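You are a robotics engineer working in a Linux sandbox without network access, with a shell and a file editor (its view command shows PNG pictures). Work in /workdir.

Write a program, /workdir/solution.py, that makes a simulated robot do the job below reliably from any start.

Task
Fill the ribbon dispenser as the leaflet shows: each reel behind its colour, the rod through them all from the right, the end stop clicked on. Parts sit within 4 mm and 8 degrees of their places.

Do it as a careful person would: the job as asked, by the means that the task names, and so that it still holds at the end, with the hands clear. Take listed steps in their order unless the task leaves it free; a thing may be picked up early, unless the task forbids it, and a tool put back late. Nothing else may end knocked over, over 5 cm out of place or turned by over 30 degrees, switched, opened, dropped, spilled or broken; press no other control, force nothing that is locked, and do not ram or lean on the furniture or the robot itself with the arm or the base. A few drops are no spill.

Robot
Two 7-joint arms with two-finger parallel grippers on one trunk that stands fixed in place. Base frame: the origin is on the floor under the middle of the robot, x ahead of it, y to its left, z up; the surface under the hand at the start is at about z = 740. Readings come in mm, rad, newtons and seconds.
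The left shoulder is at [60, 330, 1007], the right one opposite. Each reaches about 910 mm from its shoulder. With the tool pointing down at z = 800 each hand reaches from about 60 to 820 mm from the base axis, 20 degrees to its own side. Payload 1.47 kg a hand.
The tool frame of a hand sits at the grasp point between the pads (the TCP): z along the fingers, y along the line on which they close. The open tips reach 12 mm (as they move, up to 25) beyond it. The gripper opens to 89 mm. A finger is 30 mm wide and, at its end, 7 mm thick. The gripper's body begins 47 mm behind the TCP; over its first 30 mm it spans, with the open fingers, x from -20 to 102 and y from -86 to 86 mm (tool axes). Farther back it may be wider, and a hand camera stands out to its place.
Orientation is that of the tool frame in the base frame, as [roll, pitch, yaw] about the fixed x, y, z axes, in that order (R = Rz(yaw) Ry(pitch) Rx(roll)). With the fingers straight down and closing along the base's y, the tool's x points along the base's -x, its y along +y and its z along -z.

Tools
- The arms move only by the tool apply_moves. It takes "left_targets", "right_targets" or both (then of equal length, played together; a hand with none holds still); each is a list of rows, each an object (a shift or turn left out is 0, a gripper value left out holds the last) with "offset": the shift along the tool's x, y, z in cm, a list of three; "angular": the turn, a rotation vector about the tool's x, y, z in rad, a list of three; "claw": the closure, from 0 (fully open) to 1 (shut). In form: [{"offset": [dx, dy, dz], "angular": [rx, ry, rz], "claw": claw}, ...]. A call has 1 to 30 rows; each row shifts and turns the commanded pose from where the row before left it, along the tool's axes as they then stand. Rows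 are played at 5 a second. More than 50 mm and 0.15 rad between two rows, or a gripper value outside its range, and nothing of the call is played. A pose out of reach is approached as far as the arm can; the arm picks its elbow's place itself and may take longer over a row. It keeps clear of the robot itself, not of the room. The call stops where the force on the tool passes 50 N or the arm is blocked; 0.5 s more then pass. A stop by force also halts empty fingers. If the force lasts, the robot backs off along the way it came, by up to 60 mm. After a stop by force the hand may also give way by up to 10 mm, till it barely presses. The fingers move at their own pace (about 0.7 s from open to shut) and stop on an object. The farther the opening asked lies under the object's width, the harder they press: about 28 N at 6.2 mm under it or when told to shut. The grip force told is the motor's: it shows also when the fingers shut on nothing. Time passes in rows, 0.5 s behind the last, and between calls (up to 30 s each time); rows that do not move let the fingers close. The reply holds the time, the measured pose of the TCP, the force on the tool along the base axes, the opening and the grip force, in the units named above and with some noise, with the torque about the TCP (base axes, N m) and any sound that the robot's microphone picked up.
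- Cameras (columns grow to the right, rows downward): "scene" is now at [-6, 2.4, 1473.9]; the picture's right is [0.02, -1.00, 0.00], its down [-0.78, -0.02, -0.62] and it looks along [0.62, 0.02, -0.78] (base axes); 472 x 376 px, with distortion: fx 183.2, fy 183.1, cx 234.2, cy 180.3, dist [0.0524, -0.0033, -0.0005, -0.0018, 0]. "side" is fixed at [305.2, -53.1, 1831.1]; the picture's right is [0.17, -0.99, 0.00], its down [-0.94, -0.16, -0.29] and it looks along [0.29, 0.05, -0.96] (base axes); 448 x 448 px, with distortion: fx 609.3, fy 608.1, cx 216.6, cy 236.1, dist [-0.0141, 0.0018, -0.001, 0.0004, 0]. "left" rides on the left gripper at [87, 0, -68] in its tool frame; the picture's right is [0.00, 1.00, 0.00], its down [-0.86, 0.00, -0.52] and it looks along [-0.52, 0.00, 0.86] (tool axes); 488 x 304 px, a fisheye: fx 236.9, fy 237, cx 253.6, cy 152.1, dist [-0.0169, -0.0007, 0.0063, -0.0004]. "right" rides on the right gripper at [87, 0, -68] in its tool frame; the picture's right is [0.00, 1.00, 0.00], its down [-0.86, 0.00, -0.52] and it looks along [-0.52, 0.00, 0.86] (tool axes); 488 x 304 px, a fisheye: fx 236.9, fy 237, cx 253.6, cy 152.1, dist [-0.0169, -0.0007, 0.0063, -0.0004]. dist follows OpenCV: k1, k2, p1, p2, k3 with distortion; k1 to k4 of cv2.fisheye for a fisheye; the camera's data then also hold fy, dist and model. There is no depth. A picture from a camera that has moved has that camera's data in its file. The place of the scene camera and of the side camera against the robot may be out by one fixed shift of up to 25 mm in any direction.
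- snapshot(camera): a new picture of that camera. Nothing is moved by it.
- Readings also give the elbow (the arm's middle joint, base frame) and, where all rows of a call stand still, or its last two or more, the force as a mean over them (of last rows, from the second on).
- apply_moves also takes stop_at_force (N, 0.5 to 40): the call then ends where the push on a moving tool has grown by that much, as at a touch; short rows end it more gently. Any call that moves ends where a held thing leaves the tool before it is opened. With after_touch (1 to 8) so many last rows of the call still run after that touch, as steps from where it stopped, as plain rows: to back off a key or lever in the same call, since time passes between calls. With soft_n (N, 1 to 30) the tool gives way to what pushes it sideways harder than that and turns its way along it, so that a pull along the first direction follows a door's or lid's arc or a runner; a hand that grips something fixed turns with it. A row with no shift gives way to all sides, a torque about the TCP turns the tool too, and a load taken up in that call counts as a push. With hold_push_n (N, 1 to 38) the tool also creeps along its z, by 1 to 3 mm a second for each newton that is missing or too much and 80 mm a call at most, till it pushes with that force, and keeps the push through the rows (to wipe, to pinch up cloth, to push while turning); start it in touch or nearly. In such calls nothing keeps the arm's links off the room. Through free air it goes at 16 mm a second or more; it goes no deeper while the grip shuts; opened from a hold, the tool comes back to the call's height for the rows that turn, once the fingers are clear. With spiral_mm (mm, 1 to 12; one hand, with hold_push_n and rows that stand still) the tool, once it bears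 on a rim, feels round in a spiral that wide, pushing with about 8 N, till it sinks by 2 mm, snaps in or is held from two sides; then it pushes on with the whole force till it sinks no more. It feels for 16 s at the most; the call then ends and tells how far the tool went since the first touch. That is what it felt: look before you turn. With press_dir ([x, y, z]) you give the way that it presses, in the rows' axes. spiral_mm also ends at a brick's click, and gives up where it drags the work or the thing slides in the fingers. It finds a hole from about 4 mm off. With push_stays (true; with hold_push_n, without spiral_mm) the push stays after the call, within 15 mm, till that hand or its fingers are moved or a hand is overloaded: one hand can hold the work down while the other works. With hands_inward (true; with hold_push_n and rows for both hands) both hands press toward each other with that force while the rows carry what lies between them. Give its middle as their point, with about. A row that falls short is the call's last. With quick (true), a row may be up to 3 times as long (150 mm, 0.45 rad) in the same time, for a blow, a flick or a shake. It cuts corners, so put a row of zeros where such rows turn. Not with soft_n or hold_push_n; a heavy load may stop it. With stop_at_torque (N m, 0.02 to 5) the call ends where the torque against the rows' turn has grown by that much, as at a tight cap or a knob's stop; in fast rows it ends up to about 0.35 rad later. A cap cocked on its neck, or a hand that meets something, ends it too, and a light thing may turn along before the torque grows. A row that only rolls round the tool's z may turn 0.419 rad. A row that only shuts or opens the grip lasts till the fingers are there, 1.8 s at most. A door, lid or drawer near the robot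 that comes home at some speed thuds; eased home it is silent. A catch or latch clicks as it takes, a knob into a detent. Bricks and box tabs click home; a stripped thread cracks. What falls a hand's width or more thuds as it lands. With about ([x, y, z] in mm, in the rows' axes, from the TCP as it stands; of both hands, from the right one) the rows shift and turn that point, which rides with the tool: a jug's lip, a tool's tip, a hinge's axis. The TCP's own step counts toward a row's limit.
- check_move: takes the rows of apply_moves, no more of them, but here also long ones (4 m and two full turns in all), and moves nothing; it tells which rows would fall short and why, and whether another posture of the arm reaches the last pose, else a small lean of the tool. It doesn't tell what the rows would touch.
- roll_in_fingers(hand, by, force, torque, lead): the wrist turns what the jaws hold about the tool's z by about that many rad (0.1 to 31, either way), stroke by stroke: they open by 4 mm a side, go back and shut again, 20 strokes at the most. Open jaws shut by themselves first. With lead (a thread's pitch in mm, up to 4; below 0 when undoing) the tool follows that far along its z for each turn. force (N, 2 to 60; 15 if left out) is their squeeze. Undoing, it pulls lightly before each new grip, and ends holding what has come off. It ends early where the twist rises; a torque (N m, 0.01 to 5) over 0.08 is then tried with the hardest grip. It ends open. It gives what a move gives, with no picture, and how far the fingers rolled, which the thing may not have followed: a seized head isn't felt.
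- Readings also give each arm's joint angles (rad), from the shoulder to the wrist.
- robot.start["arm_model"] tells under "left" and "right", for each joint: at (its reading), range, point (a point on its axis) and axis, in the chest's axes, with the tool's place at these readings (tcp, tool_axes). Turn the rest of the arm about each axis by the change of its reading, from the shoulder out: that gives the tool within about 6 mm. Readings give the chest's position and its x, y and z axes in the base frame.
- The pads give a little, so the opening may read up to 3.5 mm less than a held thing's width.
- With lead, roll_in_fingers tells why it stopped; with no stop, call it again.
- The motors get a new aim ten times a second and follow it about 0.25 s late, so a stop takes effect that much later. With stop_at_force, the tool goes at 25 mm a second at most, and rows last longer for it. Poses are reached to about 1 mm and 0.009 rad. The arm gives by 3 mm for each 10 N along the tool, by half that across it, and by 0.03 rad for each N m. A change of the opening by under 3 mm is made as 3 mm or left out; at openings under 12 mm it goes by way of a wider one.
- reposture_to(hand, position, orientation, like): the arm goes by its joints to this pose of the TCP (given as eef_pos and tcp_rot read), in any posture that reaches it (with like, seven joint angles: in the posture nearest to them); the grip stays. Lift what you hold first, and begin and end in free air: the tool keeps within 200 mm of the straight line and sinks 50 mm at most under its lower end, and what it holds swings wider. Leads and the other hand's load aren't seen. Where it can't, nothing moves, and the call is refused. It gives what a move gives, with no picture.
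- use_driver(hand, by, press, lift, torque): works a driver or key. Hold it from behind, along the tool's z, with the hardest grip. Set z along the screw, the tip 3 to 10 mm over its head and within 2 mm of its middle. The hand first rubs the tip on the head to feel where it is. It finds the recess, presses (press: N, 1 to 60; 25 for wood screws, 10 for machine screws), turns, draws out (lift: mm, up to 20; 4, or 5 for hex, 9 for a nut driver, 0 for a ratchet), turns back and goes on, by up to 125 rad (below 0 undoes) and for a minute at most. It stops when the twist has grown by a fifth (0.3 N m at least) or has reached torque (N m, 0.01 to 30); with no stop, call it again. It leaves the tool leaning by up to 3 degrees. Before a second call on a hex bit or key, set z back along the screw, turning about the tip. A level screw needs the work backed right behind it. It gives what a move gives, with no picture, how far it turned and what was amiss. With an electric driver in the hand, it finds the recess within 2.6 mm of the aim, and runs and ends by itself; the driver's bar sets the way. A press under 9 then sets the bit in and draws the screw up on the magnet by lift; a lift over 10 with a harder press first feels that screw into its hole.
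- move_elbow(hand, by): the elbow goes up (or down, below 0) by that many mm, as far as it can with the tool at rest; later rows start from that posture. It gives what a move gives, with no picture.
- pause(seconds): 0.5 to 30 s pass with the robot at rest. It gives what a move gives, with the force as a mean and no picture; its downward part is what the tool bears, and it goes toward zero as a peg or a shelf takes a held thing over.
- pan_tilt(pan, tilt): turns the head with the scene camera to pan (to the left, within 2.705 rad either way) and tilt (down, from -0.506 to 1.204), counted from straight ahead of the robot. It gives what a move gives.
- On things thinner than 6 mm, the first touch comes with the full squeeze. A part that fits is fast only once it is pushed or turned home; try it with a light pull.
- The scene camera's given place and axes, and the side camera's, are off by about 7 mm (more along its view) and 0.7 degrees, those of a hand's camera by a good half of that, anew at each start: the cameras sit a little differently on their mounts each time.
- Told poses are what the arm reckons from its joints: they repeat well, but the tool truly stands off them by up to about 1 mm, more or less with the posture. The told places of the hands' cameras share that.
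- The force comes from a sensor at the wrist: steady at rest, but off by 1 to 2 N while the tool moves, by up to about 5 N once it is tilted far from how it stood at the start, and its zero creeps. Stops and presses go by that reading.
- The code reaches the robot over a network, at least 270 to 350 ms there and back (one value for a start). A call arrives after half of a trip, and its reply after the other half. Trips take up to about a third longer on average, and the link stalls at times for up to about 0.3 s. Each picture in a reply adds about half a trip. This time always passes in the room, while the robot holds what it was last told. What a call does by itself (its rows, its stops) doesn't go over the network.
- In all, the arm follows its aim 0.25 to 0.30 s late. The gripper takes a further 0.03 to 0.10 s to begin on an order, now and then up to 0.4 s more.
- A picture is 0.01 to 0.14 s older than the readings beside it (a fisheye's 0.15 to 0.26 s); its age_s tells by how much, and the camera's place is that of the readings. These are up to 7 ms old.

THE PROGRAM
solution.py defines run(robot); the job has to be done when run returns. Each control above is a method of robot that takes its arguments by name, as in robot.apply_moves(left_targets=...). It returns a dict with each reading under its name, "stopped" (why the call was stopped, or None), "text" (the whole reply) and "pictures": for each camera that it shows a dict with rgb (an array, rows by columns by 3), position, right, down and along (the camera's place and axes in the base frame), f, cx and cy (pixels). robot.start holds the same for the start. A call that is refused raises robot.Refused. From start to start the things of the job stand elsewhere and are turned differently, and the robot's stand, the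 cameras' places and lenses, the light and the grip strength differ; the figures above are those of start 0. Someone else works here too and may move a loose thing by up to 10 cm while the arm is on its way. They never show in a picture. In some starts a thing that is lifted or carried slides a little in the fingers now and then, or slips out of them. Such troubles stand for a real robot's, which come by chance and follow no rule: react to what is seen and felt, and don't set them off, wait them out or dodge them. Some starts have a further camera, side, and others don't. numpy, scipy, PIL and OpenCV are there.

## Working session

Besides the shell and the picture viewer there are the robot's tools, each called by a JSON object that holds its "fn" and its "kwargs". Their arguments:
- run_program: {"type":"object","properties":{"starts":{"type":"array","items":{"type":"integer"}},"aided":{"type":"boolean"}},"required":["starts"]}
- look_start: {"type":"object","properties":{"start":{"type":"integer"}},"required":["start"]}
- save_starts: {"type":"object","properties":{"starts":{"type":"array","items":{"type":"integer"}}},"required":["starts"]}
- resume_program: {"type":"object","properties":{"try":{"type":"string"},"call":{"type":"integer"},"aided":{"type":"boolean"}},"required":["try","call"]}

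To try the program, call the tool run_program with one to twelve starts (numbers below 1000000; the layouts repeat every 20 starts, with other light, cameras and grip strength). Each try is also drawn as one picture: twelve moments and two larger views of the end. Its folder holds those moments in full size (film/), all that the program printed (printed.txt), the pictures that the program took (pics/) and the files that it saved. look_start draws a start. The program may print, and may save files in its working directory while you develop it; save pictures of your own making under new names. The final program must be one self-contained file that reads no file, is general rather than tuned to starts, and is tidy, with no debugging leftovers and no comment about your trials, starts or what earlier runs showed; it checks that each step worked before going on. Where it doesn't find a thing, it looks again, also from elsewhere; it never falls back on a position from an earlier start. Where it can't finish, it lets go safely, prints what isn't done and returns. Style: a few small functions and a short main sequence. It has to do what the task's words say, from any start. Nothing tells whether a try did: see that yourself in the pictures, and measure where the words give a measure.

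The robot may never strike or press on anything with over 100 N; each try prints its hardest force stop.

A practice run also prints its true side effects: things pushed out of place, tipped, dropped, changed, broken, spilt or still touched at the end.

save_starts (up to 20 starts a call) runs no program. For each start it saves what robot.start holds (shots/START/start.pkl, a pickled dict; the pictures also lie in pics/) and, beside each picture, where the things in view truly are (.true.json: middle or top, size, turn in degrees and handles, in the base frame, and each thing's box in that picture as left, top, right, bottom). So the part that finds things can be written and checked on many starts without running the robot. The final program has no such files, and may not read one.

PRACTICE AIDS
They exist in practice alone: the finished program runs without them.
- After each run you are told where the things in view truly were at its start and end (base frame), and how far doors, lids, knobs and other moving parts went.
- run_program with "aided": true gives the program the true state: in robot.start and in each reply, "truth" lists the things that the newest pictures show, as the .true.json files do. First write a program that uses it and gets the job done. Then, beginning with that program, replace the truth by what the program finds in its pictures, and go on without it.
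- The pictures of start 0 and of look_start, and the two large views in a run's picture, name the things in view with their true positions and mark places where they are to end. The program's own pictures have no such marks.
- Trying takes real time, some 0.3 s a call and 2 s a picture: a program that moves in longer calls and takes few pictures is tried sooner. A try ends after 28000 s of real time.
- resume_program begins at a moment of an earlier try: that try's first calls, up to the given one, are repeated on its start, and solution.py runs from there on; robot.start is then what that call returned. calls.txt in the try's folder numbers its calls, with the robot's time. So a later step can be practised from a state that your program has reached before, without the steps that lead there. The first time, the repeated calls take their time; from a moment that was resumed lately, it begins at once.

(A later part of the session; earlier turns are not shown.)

View /workdir/v/a.png

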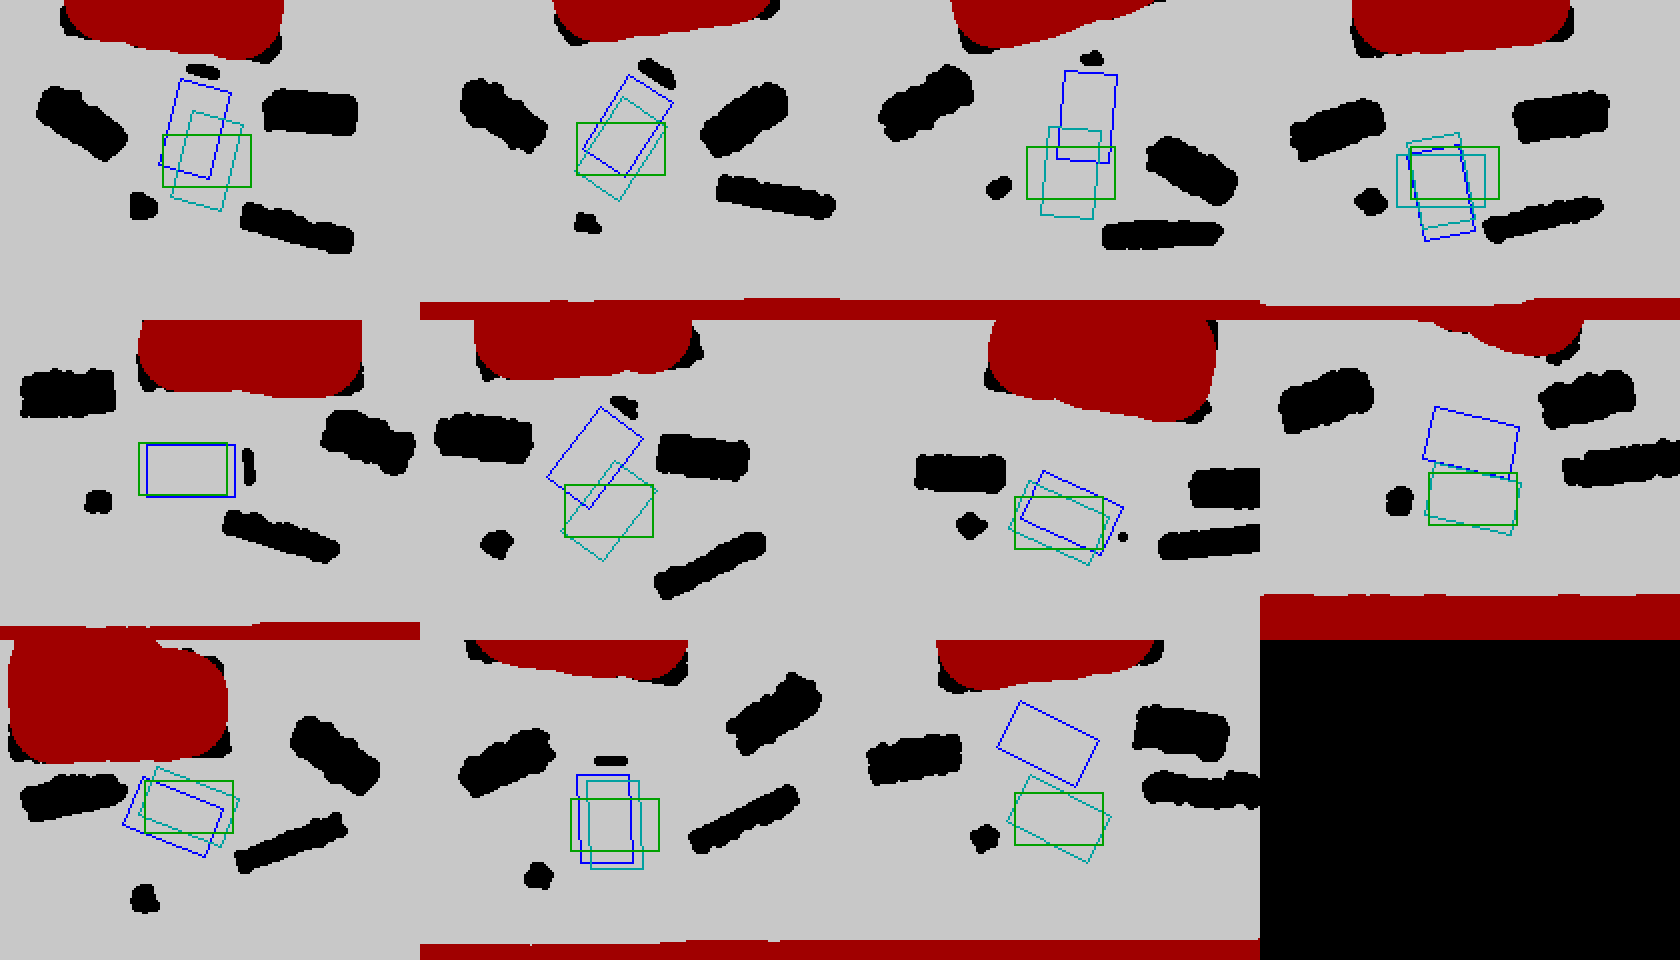

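```bash
cd /workdir/dev; wc -l p_*.py logwrap.py lib.py; cat build.sh; cat p_geo.py; cat p_see.py
```

```text
   53 p_geo.py
  104 p_hand.py
  268 p_see.py
  275 p_task.py
   61 logwrap.py
   35 lib.py
  796 total
#!/bin/bash
cd /workdir; cat dev/p_geo.py dev/p_see.py dev/p_hand.py dev/p_task.py > solution.py
[ "$1" = final ] || cat dev/logwrap.py >> solution.py
python3 -m pyflakes solution.py 2>/dev/null; python3 -c "import ast;ast.parse(open('solution.py').read())"
from collections import namedtuple

import cv2
import numpy as np
from numpy.linalg import inv, norm
from scipy import ndimage
from scipy.optimize import least_squares
from scipy.spatial.transform import Rotation, Slerp

TABLE = 740.0
COLOURS = ['red', 'pink', 'yellow', 'green', 'blue', 'purple']
PITCH = 26.0


# ---------------------------------------------------------------- poses

def frame(place=(0, 0, 0), axes=np.eye(3)):
    pose = np.eye(4)
    pose[:3, :3], pose[:3, 3] = axes, place
    return pose


def shift(x=0.0, y=0.0, z=0.0):
    return frame((x, y, z))


def turn(axis, degrees):
    return frame(axes=Rotation.from_euler(axis, degrees, degrees=True).as_matrix())


def nudge(six):
    return frame(six[:3], Rotation.from_rotvec(np.radians(six[3:])).as_matrix())


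def apply(pose, points):
    return np.asarray(points) @ pose[:3, :3].T + pose[:3, 3]


def heading(pose):
    return np.degrees(np.arctan2(pose[1, 0], pose[0, 0]))


def wrap(degrees):
    return (degrees + 180) % 360 - 180


def gap(a, b):
    """Distance and angle between two poses."""
    angle = Rotation.from_matrix(a[:3, :3].T @ b[:3, :3]).magnitude()
    return norm(a[:3, 3] - b[:3, 3]), np.degrees(angle)


DOWN = turn('y', 180)


# ---------------------------------------------------------------- shapes
# A thing's x axis runs along the rod. An outline lists the edges of its coloured parts as seen
# from an eye: each row holds a point, the edge's direction, the way out of the part, and the tint.

TINTS = {'red': (-1, 11, 0.55), 'pink': (329, 19, 0.25), 'yellow': (49, 9, 0.5), 'green': (133, 25, 0.35),
         'blue': (226, 15, 0.35), 'purple': (260, 16, 0.35), 'brass': (45, 11, 0.42)}
LAYER = {name: i for i, name in enumerate([*TINTS, 'black'])}
X, Y, Z = np.eye(3)
ANGLES = np.linspace(0, 2 * np.pi, 36, endpoint=False)[:, None]
RADIAL = np.cos(ANGLES) * Y + np.sin(ANGLES) * Z


def edge(points, along, out, tint):
    columns = np.broadcast_arrays(points, along, out)
    return np.column_stack([*columns, np.full(len(points), LAYER[tint])])


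def ring(x, radius, out, tint):
    return edge(x * X + radius * RADIAL, np.cross(X, RADIAL), out, tint)


def flanks(xs, radius, eye, tint):
    """The two lines along which a cylinder turns away from the eye."""
    spread = np.arccos(min(1, radius / np.hypot(eye[1], eye[2])))
    angles = np.arctan2(eye[2], eye[1]) + np.array([-spread, spread])
    return [edge(np.outer(xs, X) + radius * out, X, out, tint) for out in np.outer(np.cos(angles), Y) + np.outer(np.sin(angles), Z)]


def rims(profile, eye, tint):
    """The arcs that a convex turned part, given by (x, radius) corners, has in its silhouette."""
    corners = np.array([(profile[0][0], 0), *profile, (profile[-1][0], 0)], float)
    normals = np.diff(corners, axis=0)[:, ::-1] * [-1, 1]
    normals /= norm(normals, axis=1)[:, None]
    arcs = []
    for (x, radius), a, b in zip(profile, normals, normals[1:]):
        first, second = (n[0] * (eye[0] - x) + n[1] * (RADIAL @ eye - radius) > 0 for n in (a, b))
        arcs.append(ring(x, radius, (a + b)[0] * X + (a + b)[1] * RADIAL, tint)[first != second])
    return arcs


def strip_outline(eye):
    steps = np.linspace(-6, 6, 4)
    return [edge([(i - 2.5) * PITCH, -36, 18.7] + out * [10, 9.5, 0] + np.outer(steps, np.cross(Z, out)), np.cross(Z, out), out, tint)
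            for i, tint in enumerate(COLOURS) for out in (X, -X, Y, -Y)]


def reel_outline(eye, tint):
    parts = flanks([-4, 0, 4], 26.5, eye, tint)
    for end in (-1, 1):
        parts.append(ring(end * 8.5, 28, end * X, tint)[RADIAL @ eye > 28 + 0.3 * norm(eye)])
        if end * eye[0] > 10 + 0.3 * norm(eye):
            parts += [ring(end * 10.1, 24.5, RADIAL, tint), ring(end * 10.1, 11, -RADIAL, tint)[::2]]
    return parts


def rod_outline(eye):
    return (rims([(-11, 11), (11, 11)], eye, 'brass') + flanks(np.linspace(-8, 8, 9), 11, eye, 'brass')
            + flanks(np.linspace(25, 192, 40), 4, eye, 'brass') + [rims([(196, 4), (201, 1.5)], eye, 'brass')[1][::3]])


def stop_outline(eye):
    return rims([(-11, 9), (-9, 11), (11, 11)], eye, 'black') + flanks(np.linspace(-8, 10, 10), 11, eye, 'black')


# rests: the ways it can lie on the table; mark: tint, place and radius of a patch that gives it away;
# yaws: the headings to try; slack: how far a lying thing may differ from its rest, per axis
Thing = namedtuple('Thing', 'name outline rests mark yaws slack least')
DISPENSER = Thing('dispenser', strip_outline, [shift(z=TABLE)], ('green', (13, -36, 18.7), 9), range(0, 360, 4), (8, 8, 3, 0, 0, 5), 0.4)
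ROD = Thing('rod', rod_outline, [shift(z=TABLE + 28)], ('brass', (0, 0, 0), 11), range(0, 360, 2), (8, 8, 0, 0, 0, 5), 0.38)
STOP = Thing('end stop', stop_outline, [shift(z=TABLE + 19)], ('black', (0, 0, 0), 11), range(0, 360, 15), (8, 8, 0, 0, 0, 15), 0.6)
REELS = [Thing(tint + ' reel', lambda eye, tint=tint: reel_outline(eye, tint), [shift(z=TABLE + 35)],
               (tint, (0, 0, 0), 22), range(0, 180, 10), (8, 8, 3, 0, 0, 10), 0.35) for tint in COLOURS]


# ---------------------------------------------------------------- pictures

def soft(x):
    return np.clip(0.5 + x, 0, 1)


def sample(image, pixels):
    pixels = pixels.astype(np.float32)
    return cv2.remap(image, pixels[..., 0], pixels[..., 1], cv2.INTER_LINEAR)


class View:
    """One picture of a hand's fisheye camera, sorted into tints."""

    def __init__(self, picture, hand):
        self.hand = hand
        axes = Rotation.from_matrix(np.column_stack([picture['right'], picture['down'], picture['along']]))
        self.told = frame(picture['position'], axes.as_matrix())
        self.focal, self.centre = np.array([picture['f'], picture['fy']]), np.array([picture['cx'], picture['cy']])
        self.lens = np.r_[picture['dist'][::-1], 1]
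        rgb = cv2.GaussianBlur(picture['rgb'].astype(np.float32), (0, 0), 0.7)
        grey = (rgb.min(2) > 0.7 * rgb.max(2)) & (rgb.max(2) > 0.5 * np.median(rgb))
        rgb /= np.median(rgb[grey], axis=0)
        hue, self.saturation, self.value = cv2.split(cv2.cvtColor(rgb, cv2.COLOR_RGB2HSV))
        red, green, blue = cv2.split(rgb)
        self.shades = {'black': self.value, 'brass': (blue + 0.02) / (green + 0.02), None: rgb.min(2)}
        tints = [soft((spread - abs(wrap(hue - middle))) / 4) * soft((self.saturation - least) / 0.1) * soft((self.value - 0.08) / 0.04)
                 for middle, spread, least in TINTS.values()]
        black = (self.value < 0.4) & (red - blue < 0.02 + 0.15 * self.value) & (self.saturation < 0.45)
        black = ndimage.binary_opening(black, iterations=2)
        self.tints = np.array(tints + [ndimage.binary_dilation(black, iterations=3) & (self.value < 0.55)], np.float32)
        blobs = ndimage.label(black)[0]
        self.open = ~ndimage.binary_dilation(np.isin(blobs, blobs[-4][blobs[-4] > 0]), iterations=3)
        self.open[:3] = self.open[-20:] = self.open[:, :3] = self.open[:, -3:] = False

    @property
    def pose(self):
        return self.told @ self.hand.mount

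    def project(self, points):
        seen = apply(inv(self.pose), points)
        off = np.hypot(seen[..., 0], seen[..., 1]) + 1e-9
        angle = np.arctan2(off, seen[..., 2])
        return seen[..., :2] * (angle * np.polyval(self.lens, angle ** 2) / off)[..., None] * self.focal + self.centre

    def on_plane(self, pixel, z):
        way = (pixel - self.centre) / self.focal
        bent = norm(way) + 1e-9
        angle = bent / np.polyval(self.lens, bent ** 2)
        ray = self.pose[:3, :3] @ np.r_[way * np.sin(angle) / bent, np.cos(angle)]
        return self.pose[:3, 3] + ray * (z - self.pose[2, 3]) / min(ray[2], -1e-3)

    def at(self, image, pixels, *layer):
        u, v = np.moveaxis(np.rint(pixels).astype(int), -1, 0)
        return image[(*layer, v.clip(0, self.open.shape[0] - 1), u.clip(0, self.open.shape[1] - 1))]

    def expect(self, thing, pose):
        """Points of the thing's outline, their pixels, the outward normals there, and their tints."""
        rows = np.vstack(thing.outline(apply(inv(pose), self.pose[:3, 3])))
        points = rows[:, :3]
        pixels, ahead, beyond = self.project(apply(pose, [points, points + 0.1 * rows[:, 3:6], points + 0.1 * rows[:, 6:9]]))
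        normals = (ahead - pixels)[:, ::-1] * [1, -1]
        normals *= (np.sign((normals * (beyond - pixels)).sum(1)) / (norm(normals, axis=1) + 1e-9))[:, None]
        return points, pixels, normals, rows[:, 9].astype(int)

    def edges(self, thing, pose, reach):
        """The edges found within reach of the expected ones, and how many of those are not hidden."""
        points, pixels, normals, tints = self.expect(thing, pose)
        steps = np.arange(-reach - 0.5, reach + 1, 0.5)
        line = pixels[:, None] + normals[:, None] * steps[:, None]
        shade = self.shades.get(thing.mark[0], self.shades[None])
        inner, outer = (sample(shade, line + side * normals[:, None]) for side in (-0.75, 0.75))
        rise = outer - inner
        fits = np.maximum(*(self.at(self.tints, line - depth * normals[:, None], tints[:, None]) for depth in (1.5, 2.5)))
        crest = (rise >= np.roll(rise, 1, 1)) & (rise >= np.roll(rise, -1, 1)) & (rise > 0.015 + 0.05 * outer)
        merit = (crest * fits * np.sqrt(abs(rise)) * np.exp(-(steps / reach) ** 2))[:, 1:-1]
        each, best = np.arange(len(points)), merit.argmax(1) + 1
        before, top, after = (rise[each, best + k] for k in (-1, 0, 1))
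        offset = steps[best] + 0.25 * (before - after) / np.minimum(before - 2 * top + after, -1e-6)
        found = crest[each, best] & (fits[each, best] > 0.5)
        return (points[found], (pixels + normals * offset[:, None])[found], normals[found]), (self.at(self.open, pixels) | found).sum()

    def misfit(self, edges, pose):
        points, pixels, normals = edges
        return ((self.project(apply(pose, points)) - pixels) * normals).sum(1)

    def match(self, thing, pose, reach):
        """Slides the outline over the picture; gives the best score and the pose that goes with it."""
        _, pixels, normals, tints = self.expect(thing, pose)
        slides = np.mgrid[-reach:reach + 1:2, -reach:reach + 1:2].reshape(2, -1).T
        inner, outer = (self.at(self.tints, pixels + side * normals + slides[:, None], tints) for side in (-2.5, 2.5))
        scores = (inner - outer).mean(1)
        place = self.on_plane(self.project(pose[:3, 3]) + slides[scores.argmax()], pose[2, 3])
        return scores.max(), frame(place, pose[:3, :3])

    def patches(self, tint, radius, z):
        """The pixels where a patch of this tint and size may lie at this height, the likeliest first."""
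        size = 0.6 * radius * self.focal[0] / (self.pose[2, 3] - z)
        layer = self.tints[LAYER[tint]] * self.open
        peaks = cv2.GaussianBlur(layer, (0, 0), size) - cv2.GaussianBlur(layer, (0, 0), 3 * size)
        v, u = np.nonzero((peaks == ndimage.maximum_filter(peaks, int(3 * size))) & (peaks > 0.12))
        return [np.array([u[i], v[i]]) for i in np.argsort(-peaks[v, u])]


Fix = namedtuple('Fix', 'pose merit count')


def fit(thing, views, pose, slack, reaches=(5, 3, 2)):
    """Moves the thing, by about slack on each of its six axes, till its outline lies on the edges seen."""
    def misfit(x):
        moved = pose @ nudge(x[:6] * slack)
        return np.concatenate([view.misfit(edges, moved) + 0.8 * np.tanh(x[6]) for view, (edges, _) in zip(views, seen)] + [x])

    x = np.zeros(7)
    for reach in reaches:
        seen = [view.edges(thing, pose @ nudge(x[:6] * slack), reach) for view in views]
        x = least_squares(misfit, x, loss='cauchy', f_scale=reach / 4, max_nfev=12).x
    count = (abs(misfit(x)[:-7]) < 0.8).sum()
    return Fix(pose @ nudge(x[:6] * slack), count / max(30, sum(shown for _, shown in seen)), count)


def calibrate(views, pose):
    """Finds how the camera sits on its hand from several views of the colour strip; gives the dispenser's pose."""
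    hand = views[0].hand
    rough = [fit(DISPENSER, [view], view.match(DISPENSER, pose, 20)[1], (8, 8, 8, 1, 1, 3)) for view in views]
    seen = [view.edges(DISPENSER, fix.pose, 2)[0] for view, fix in zip(views, rough)]

    def misfit(x):
        hand.mount = nudge(x[:6] * [4, 4, 4, 0.5, 0.5, 0.5])
        moved = pose @ shift(x[6], x[7]) @ turn('z', x[8])
        return np.concatenate([view.misfit(edges, moved) + x[9] for view, edges in zip(views, seen)] + [x[:6]])

    x = least_squares(misfit, np.zeros(10), loss='soft_l1', f_scale=0.3).x
    error = np.percentile(abs(misfit(x)), 75)
    return pose @ shift(x[6], x[7]) @ turn('z', x[8]), error


CELL = 4
GRID = np.stack(np.meshgrid(np.arange(100, 1000, CELL), np.arange(-700, 700, CELL), [TABLE], indexing='ij'), -1)[:, :, 0]


def cell_of(points):
    index = np.rint((np.asarray(points)[..., :2] - GRID[0, 0, :2]) / CELL).astype(int)
    return tuple(np.moveaxis(index.clip(0, np.array(GRID.shape[:2]) - 1), -1, 0))


def reach_to(mask):
    return ndimage.distance_transform_edt(~mask) * CELL


def thicker_than(mask, radius):
    return reach_to(reach_to(~mask) > radius) <= radius


def covered_cells(views):
    """The cells of the table that no view shows bare."""
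    bare = np.zeros(GRID.shape[:2], bool)
    for view in views:
        slope = ndimage.gaussian_gradient_magnitude(np.log(view.value + 0.05), 1)
        plain = (slope < 0.022) & (view.saturation < 0.2) & (view.value > 0.4) & view.open
        blobs = ndimage.label(ndimage.binary_opening(plain, iterations=2))[0]
        table = blobs == np.bincount(blobs.ravel())[1:].argmax() + 1
        bare |= view.at(ndimage.binary_dilation(table), view.project(GRID))
    return ~bare


def search(thing, view, barred):
    """Every place in the picture where the thing may lie, outside the barred cells."""
    tint, mark, radius = thing.mark
    fixes = []
    for rest in thing.rests:
        z = apply(rest, mark)[2]
        pixels = [pixel for pixel in view.patches(tint, radius, z) if not barred[cell_of(view.on_plane(pixel, TABLE))]]
        for pixel in pixels[:4]:
            place = view.on_plane(pixel, z)
            guesses = [shift(*place) @ turn('z', yaw) @ frame(axes=rest[:3, :3]) @ inv(shift(*mark)) for yaw in thing.yaws]
            score, pose = max((view.match(thing, guess, 8) for guess in guesses), key=lambda pair: pair[0])
            if score > 0.25:
                fixes.append(fit(thing, [view], pose, thing.slack))
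    return fixes


def barred_cells(covered):
    """Where nothing of the job can lie: off the table, out of reach, or under something as big as the leaflet."""
    return (reach_to(thicker_than(covered, 85)) < 6) | (abs(GRID[..., 0] - 540) > 340) | (abs(GRID[..., 1]) > 620)


def best_fix(thing, views, barred):
    """The pose at which the thing shows best in these pictures, or None."""
    scored = [(fix.merit * view.match(thing, fix.pose, 0)[0], fix.pose) for view in views for fix in search(thing, view, barred)]
    score, pose = max(scored, key=lambda pair: pair[0], default=(0, None))
    return pose if score > thing.least else None
```

```bash
cd /workdir/dev; cat p_hand.py; cat p_task.py
```

```text
# ---------------------------------------------------------------- hands

FULL_WIDTH = 88.8
CRUISE = TABLE + 155


class Hand:
    """One arm: keeps the pose it was last told (aim) and the last readings."""

    def __init__(self, robot, name):
        self.robot, self.name = robot, name
        self.side = 1 if name == 'left' else -1
        self.mount = np.eye(4)
        self.read(robot.start)
        self.aim = self.pose

    def read(self, reply):
        self.reply = reply
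        self.pose = frame(reply[self.name + '_eef_pos'], Rotation.from_euler('xyz', reply[self.name + '_tcp_rot']).as_matrix())
        self.width = reply[self.name + '_width']
        self.force = np.array(reply[self.name + '_force'])

    def look(self):
        return View(self.robot.snapshot(camera=self.name)['pictures'][self.name], self)

    def from_shoulder(self, pose):
        return pose[:2, 3] - [60, 330 * self.side]

    def bearing(self, pose):
        x, y = self.from_shoulder(pose)
        return np.degrees(np.arctan2(y, x))

    def twist(self, pose):
        """The wrist's turn, 0 to 360 degrees, counted from its stop where the camera faces the shoulder."""
        return (heading(pose @ DOWN) - self.bearing(pose)) % 360

    def facing(self, pose):
        """The pose or its reverse, whichever leaves the camera on this hand's side of a tool that points down on it."""
        return min(pose, pose @ turn('z', 180), key=lambda each: abs(self.twist(each @ DOWN) - 180 - 70 * self.side))

    def between(self, start, goal, step):
        """Poses along the straight way to the goal, turning so that the wrist does not meet its stop."""
        first, last = (self.twist(pose) + self.bearing(pose) for pose in (start, goal))
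        tilts = [turn('z', -first) @ start, turn('z', -last) @ goal]
        angle = abs(last - first) + gap(*tilts)[1]
        count = int(max(gap(start, goal)[0] / step, angle / min(7.5, step / 4))) + 1
        tilt = Slerp([0, 1], Rotation.from_matrix([pose[:3, :3] for pose in tilts]))
        return [shift(*start[:3, 3] + t * (goal - start)[:3, 3]) @ turn('z', first + t * (last - first)) @ frame(axes=tilt(t).as_matrix())
                for t in np.linspace(0, 1, count + 1)[1:]]

    def rows(self, path, step):
        poses = [self.aim]
        for goal in path:
            poses += self.between(poses[-1], goal, step)
        steps = [inv(a) @ b for a, b in zip(poses, poses[1:])]
        return [{'offset': (s[:3, 3] / 10).tolist(), 'angular': Rotation.from_matrix(s[:3, :3]).as_rotvec().tolist()} for s in steps]

    def note(self, reply):
        """Takes in the reply to a move; tells whether the move ran to its end."""
        self.read(reply)
        if reply['stopped'] or 'out of reach' in reply['text']:
            self.aim = self.pose
            return False
        return True

    def move(self, *path, step=40, width=None, **options):
        rows = self.rows(path, step) + [{'offset': [0, 0, 0]}] * 2
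        if width is not None:
            rows[0]['claw'] = 1 - width / FULL_WIDTH
        self.aim = path[-1]
        return all(self.note(self.robot.apply_moves(**{self.name + '_targets': rows[i:i + 30]}, **options)) for i in range(0, len(rows), 30))

    def settle(self, goal, **options):
        """Moves there, and corrects what the readings show to be left over."""
        for _ in range(3):
            if not self.move(goal, **options):
                return False
            if abs(self.pose - goal)[:3, 3].max() < 0.7 and gap(self.pose, goal)[1] < 0.45:
                break
            self.aim = self.pose
        return True

    def travel(self, goal, **options):
        """Goes up, across above everything on the table, and down."""
        lifted = [shift(z=CRUISE - pose[2, 3]) @ pose for pose in (self.aim, goal) if pose[2, 3] < CRUISE - 5]
        return self.move(*lifted, goal, **options)

    def grip(self, width):
        self.note(self.robot.apply_moves(**{self.name + '_targets': [{'claw': 1 - width / FULL_WIDTH}]}))

    def lookout(self, x=500, y=340):
        return shift(x, y * self.side, TABLE + 250) @ turn('z', -90 * self.side) @ turn('y', 15) @ DOWN

    def unfold(self):
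        pose = self.lookout()
        self.read(self.robot.reposture_to(hand=self.name, position=pose[:3, 3].tolist(), like=[0.2, 0, -0.1, 1.9, 0.25, 1.2, 1.57],
                                          orientation=Rotation.from_matrix(pose[:3, :3]).as_euler('xyz').tolist()))
        self.aim = self.pose

    def retire(self):
        self.travel(self.lookout())
        self.settle(self.lookout(), width=FULL_WIDTH)


# ---------------------------------------------------------------- the job

AXLE = shift(0, 8, 60)
CHEEK = 88.5
FOOTPRINT = np.mgrid[-88:89:16, -52:53:13, :1].reshape(3, -1).T


class Failed(Exception):
    """A step did not work; it may be tried again."""


def need(condition, what):
    if not condition:
        raise Failed(what)


def cells_within(pose, half_x, half_y):
    return (abs(apply(inv(pose), GRID)[..., :2]) < [half_x, half_y]).all(-1)


def slot_of(reel):
    return shift((REELS.index(reel) - 2.5) * PITCH, 8, 58)


def aligned(pose, x_axis):
    """The pose, turned as little as it takes for its x axis to point that way."""
    cross = np.cross(pose[:3, 0], x_axis)
    spin = cross * np.arctan2(norm(cross), pose[:3, 0] @ x_axis) / (norm(cross) + 1e-12)
    return frame(pose[:3, 3], Rotation.from_rotvec(spin).as_matrix() @ pose[:3, :3])


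class Job:
    def __init__(self, robot):
        self.robot = robot
        self.left, self.right = self.hands = Hand(robot, 'left'), Hand(robot, 'right')
        self.views, self.covered, self.barred, self.dispenser = [], None, None, None

    # -- finding things

    def survey(self, x):
        self.views = []
        for hand in self.hands:
            hand.retire()
        for hand in self.hands:
            for y in (340, 180, 20):
                hand.travel(hand.lookout(x, y))
                self.views.append(hand.look())
            hand.retire()
        self.covered = covered_cells(self.views)
        self.barred = barred_cells(self.covered)

    def spot(self, thing, views):
        trough = thing is STOP and cells_within(self.dispenser, 95, 56)
        return best_fix(thing, views, self.barred | trough)

    def find(self, thing):
        """Where the thing lies by the last survey, or else by a new one from another place."""
        pose = self.spot(thing, self.views) if self.views else None
        for x in (500, 430, 560):
            if pose is None:
                self.survey(x)
                pose = self.spot(thing, self.views)
        need(pose is not None, f'the {thing.name} is not to be seen')
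        return pose

    def recheck(self, thing, view, pose):
        """Where the thing is in a new picture: at about the same place, or else anywhere in it."""
        fix = fit(thing, [view], view.match(thing, pose, 16)[1], thing.slack)
        pose = fix.pose if fix.merit > 0.6 else self.spot(thing, [view])
        need(pose is not None, f'the {thing.name} is no longer where it was')
        return pose

    def reach_for(self, hand, thing, pose, grasp, width):
        """Brings the open fingers round the thing, looking again on the way down; gives its pose."""
        for _ in range(5):
            need(hand.travel(shift(z=110) @ grasp(pose), width=width), f'the {thing.name} is out of reach')
            before, pose = pose, self.recheck(thing, hand.look(), pose)
            if gap(before, pose)[0] > 15:
                continue
            hand.settle(shift(z=45) @ grasp(pose))
            before, pose = pose, self.recheck(thing, hand.look(), pose)
            if gap(before, pose)[0] > 8:
                continue
            hand.settle(shift(z=35) @ grasp(pose))
            if hand.move(grasp(pose), step=10, stop_at_force=5):
                return pose
        raise Failed(f'the fingers do not get round the {thing.name}')

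    # -- the dispenser

    def parking_places(self, room, stop):
        """Places with room for the dispenser and the hands, its strip toward the robot; the handiest first."""
        places = []
        for x, y, yaw in np.mgrid[400:590:12, -80:121:12, -20:21:10].reshape(3, -1).T:
            pose = shift(x, y, TABLE) @ turn('z', yaw - 90)
            spare = room[cell_of(apply(pose, FOOTPRINT))].min()
            hemmed = self.barred[cell_of(apply(pose, [(along, 66, 0) for along in range(-150, 330, 30)]))].any()
            points = apply(inv(self.left.facing(stop)) @ pose, FOOTPRINT)
            crowded = (abs(points[:, :2] + [40, 0]) < [72, 96]).all(1).any()
            if spare > 12 and not hemmed and not crowded:
                cost = ((x - 490) / 90) ** 2 + ((y - 20) / 90) ** 2 + (yaw / 15) ** 2 + max(0, 28 - spare) / 6
                places.append((cost + gap(pose, self.dispenser)[0] / 150, pose))
        need(places, 'there is no room for the dispenser')
        return [pose for _, pose in sorted(places, key=lambda pair: pair[0])]

    def plan_carry(self, hand, room, goals):
        """The grip and the way to a parking place: just above the table if it is clear, else over the other things."""
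        start = self.dispenser
        roomy = GRID[np.unravel_index(np.argmax(np.minimum(room, 115) - norm(GRID - start[:3, 3], axis=-1) / 20), room.shape)]
        for lift, goal in [(10, goal) for goal in goals[:60]] + [(78, goals[0])]:
            hold = min((shift(0, 8, 42.5) @ turn('z', flip) @ DOWN for flip in (0, 180)),
                       key=lambda hold: max(abs(hand.twist(pose @ hold) - 180) for pose in (start, goal)))
            for place in (goal[:3, 3], start[:3, 3], roomy):
                way = [pose @ hold for pose in (start, frame(place, start[:3, :3]), frame(place, goal[:3, :3]), goal)]
                poses = [pose for a, b in zip(way, way[1:]) for pose in hand.between(a, b, 30)]
                if lift > 10 or all(room[cell_of(apply(pose @ inv(hold), FOOTPRINT))].min() > 4 for pose in poses):
                    return hold, [shift(z=lift) @ pose for pose in way], goal

    def park(self):
        """Stands the dispenser where both hands reach it, with its strip toward the robot."""
        self.dispenser = self.find(DISPENSER)
        room = reach_to(thicker_than(self.covered & ~cells_within(self.dispenser, 104, 68), 10))
        goals = self.parking_places(room, self.find(STOP))
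        if any(np.all(np.less(gap(goal, self.dispenser), (12, 7))) for goal in goals[:80]):
            return
        hand = self.left if self.dispenser[1, 3] > 0 else self.right
        hold, way, goal = self.plan_carry(hand, room, goals)
        self.dispenser = self.reach_for(hand, DISPENSER, self.dispenser, lambda pose: pose @ hold, FULL_WIDTH)
        if gap(self.dispenser @ hold, way[0])[0] > 95:
            pass
        hand.grip(0)
        need(45 < hand.width < 62, 'the dispenser is not in the fingers')
        hand.move(shift(z=way[0][2, 3] - hand.aim[2, 3]) @ hand.aim, *way[1:], step=15)
        hand.move(goal @ hold, step=8)
        hand.grip(FULL_WIDTH)
        hand.move(shift(z=110) @ hand.aim)
        self.dispenser = self.recheck(DISPENSER, hand.look(), goal)
        hand.retire()
        need(np.all(np.less(gap(self.dispenser, goal), (20, 10))), 'the dispenser did not arrive')

    def calibrate(self, hand):
        views = []
        for yaw, pitch, roll in ((0, 0, 0), (-35, 20, 0), (0, 0, 25), (35, 20, 0), (0, -15, 0)):
            strip = hand.facing(self.dispenser @ shift(0, -36, 19))
            hand.travel(strip @ turn('z', yaw) @ turn('x', roll * hand.side) @ turn('y', -pitch) @ DOWN @ shift(z=-135))
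            views.append(hand.look())
        self.dispenser, error = calibrate(views, self.recheck(DISPENSER, views[0], self.dispenser))
        need(error < 0.6, f'the {hand.name} camera does not see the strip steadily')

    def track_dispenser(self, view):
        fix = fit(DISPENSER, [view], self.dispenser, (3, 3, 0, 0, 0, 1))
        self.dispenser = fix.pose if fix.count > 28 else self.recheck(DISPENSER, view, self.dispenser)

    # -- reels

    def load(self, reel):
        index = REELS.index(reel)
        hand = self.left if index < 3 else self.right
        along = {0: 5, 5: 5, 3: 0}.get(index, 3)
        held = DOWN @ shift(-along, 0, -14)

        def grasp(pose):
            lean = np.clip((norm(hand.from_shoulder(pose)) - 620) / 6, 0, 15)
            return hand.facing(pose) @ turn('x', lean * hand.side) @ inv(held)

        self.reach_for(hand, reel, self.find(reel), grasp, 76)
        hand.grip(45)
        need(50 < hand.width < 59, f'the {reel.name} is not in the fingers')
        hand.move(shift(z=CRUISE - hand.aim[2, 3]) @ hand.aim, step=25)
        for height in (80, 58):
            goal = hand.facing(self.dispenser @ slot_of(reel)) @ inv(held)
            (hand.travel if height > 60 else hand.settle)(shift(z=height) @ goal, step=30)
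            view = hand.look()
            self.track_dispenser(view)
            fix = fit(reel, [view], view.match(reel, hand.pose @ held, 30)[1], (5, 2, 5, 0, 8, 3), (8, 5, 3, 2))
            need(fix.merit > 0.4 and hand.width > 50, f'the {reel.name} has left the fingers')
            held = inv(hand.pose) @ fix.pose
        goal = hand.facing(self.dispenser @ slot_of(reel)) @ inv(held)
        hand.settle(shift(z=56) @ goal)
        hand.move(shift(z=-1) @ goal, step=5, stop_at_force=4)
        need(hand.pose[2, 3] - goal[2, 3] < 10, f'the {reel.name} does not go into its slot')
        hand.grip(66)
        hand.move(shift(z=80) @ goal, step=25)
        view = hand.look()
        self.track_dispenser(view)
        fix = fit(reel, [view], self.dispenser @ slot_of(reel), (2, 2, 3, 0, 0, 2))
        need(fix.count > 18 and gap(fix.pose, self.dispenser @ slot_of(reel))[0] < 5, f'the {reel.name} is not in its slot')

    # -- the rod

    def sight_rod(self, rod):
        """Measures the held rod and the dispenser from above and from the front with the left camera."""
        views = []
        for roll in (0, 38):
            self.left.travel(self.dispenser @ shift(95, 0, 60) @ turn('x', roll) @ DOWN @ shift(z=-125))
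            views.append(self.left.look())
        self.dispenser = fit(DISPENSER, views, self.dispenser, (3, 3, 0, 0, 0, 1)).pose
        fix = fit(ROD, views, rod, (3, 2, 4, 0, 3, 2), (14, 7, 3, 2))
        need(fix.merit > 0.45, 'the rod is not in the fingers as it should be')
        return fix.pose

    def thread(self):
        hand = self.right
        held = DOWN @ shift(6, 0, -17)
        self.reach_for(hand, ROD, self.find(ROD), lambda pose: pose @ inv(held), 50)
        hand.grip(0)
        need(17 < hand.width < 25, 'the rod is not in the fingers')

        def goal(outside):
            return self.dispenser @ AXLE @ shift(CHEEK + 11 + outside, 0, -0.3) @ turn('z', 180) @ inv(held)

        hand.travel(goal(202), step=20)
        for _ in range(4):
            rod = self.sight_rod(hand.pose @ held)
            held = inv(hand.pose) @ rod
            ends = apply(inv(self.dispenser @ AXLE) @ rod, [[0, 0, 0], [201, 0, 0]])[:, 1:]
            if norm(ends[1]) < 1.2 and norm(ends[0] - ends[1]) < 2:
                break
            hand.settle(goal(202), step=10)
        hand.move(goal(-3), step=5, stop_at_force=7)
        self.left.look()
        need(gap(hand.pose, goal(0))[0] < 4, 'the rod does not go through')
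        hand.grip(40)
        hand.move(shift(z=90) @ hand.aim, step=25)
        hand.look()
        self.left.retire()

    def cap(self):
        hand = self.left
        held = DOWN @ shift(8, 0, -18.5)
        self.reach_for(hand, STOP, self.find(STOP), lambda pose: hand.facing(pose) @ inv(held), 46)
        hand.look()
        hand.grip(0)
        hand.look()
        hand.travel(self.dispenser @ shift(-40, 0, 190) @ DOWN, step=25)
        self.track_dispenser(hand.look())
        back = self.right
        G = lambda d: self.dispenser @ AXLE @ shift(CHEEK + 22 + 15 + d, 0, 16) @ turn('z', 180) @ DOWN
        back.travel(G(10), width=0)
        back.look()
        back.move(G(-4), step=3, stop_at_force=3)
        C = lambda d: self.dispenser @ AXLE @ shift(-CHEEK - 11 - d) @ inv(held)
        hand.travel(C(22), step=25); hand.settle(C(22))
        hand.look()
        hand.move(C(0), step=3, stop_at_force=6)
        for i in range(16):
            note('push', _P(inv(self.dispenser) @ hand.pose @ held), _P(inv(self.dispenser) @ back.pose))
            r = self.robot.apply_moves(left_targets=[{'offset': [-0.11, 0, 0]}, {}, {}, {}], right_targets=[{'offset': [-0.11, 0, 0]}, {}, {}, {}])
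            hand.note(r); back.note(r)
            if r['stopped'] or norm(hand.force) > 42: break
        hand.look()
        hand.aim = hand.pose; back.aim = back.pose
        for i in range(3):
            r = self.robot.apply_moves(left_targets=[{'offset': [0.2, 0, 0]}, {}, {}, {}], right_targets=[{'offset': [0.2, 0, 0]}, {}, {}, {}])
            hand.note(r); back.note(r)
        hand.aim = hand.pose; back.aim = back.pose
        hand.grip(40); hand.move(shift(z=90) @ hand.aim); hand.look()
        back.move(G(15)); back.retire()


def run(robot):
    job = Job(robot)
    for hand in job.hands:
        hand.unfold()
    job.park()
    for hand, reels in ((job.left, REELS[:3]), (job.right, REELS[:2:-1])):
        job.calibrate(hand)
        for reel in reels:
            job.load(reel)
        hand.retire()
    job.thread()
    job.cap()
    job.left.retire()
```

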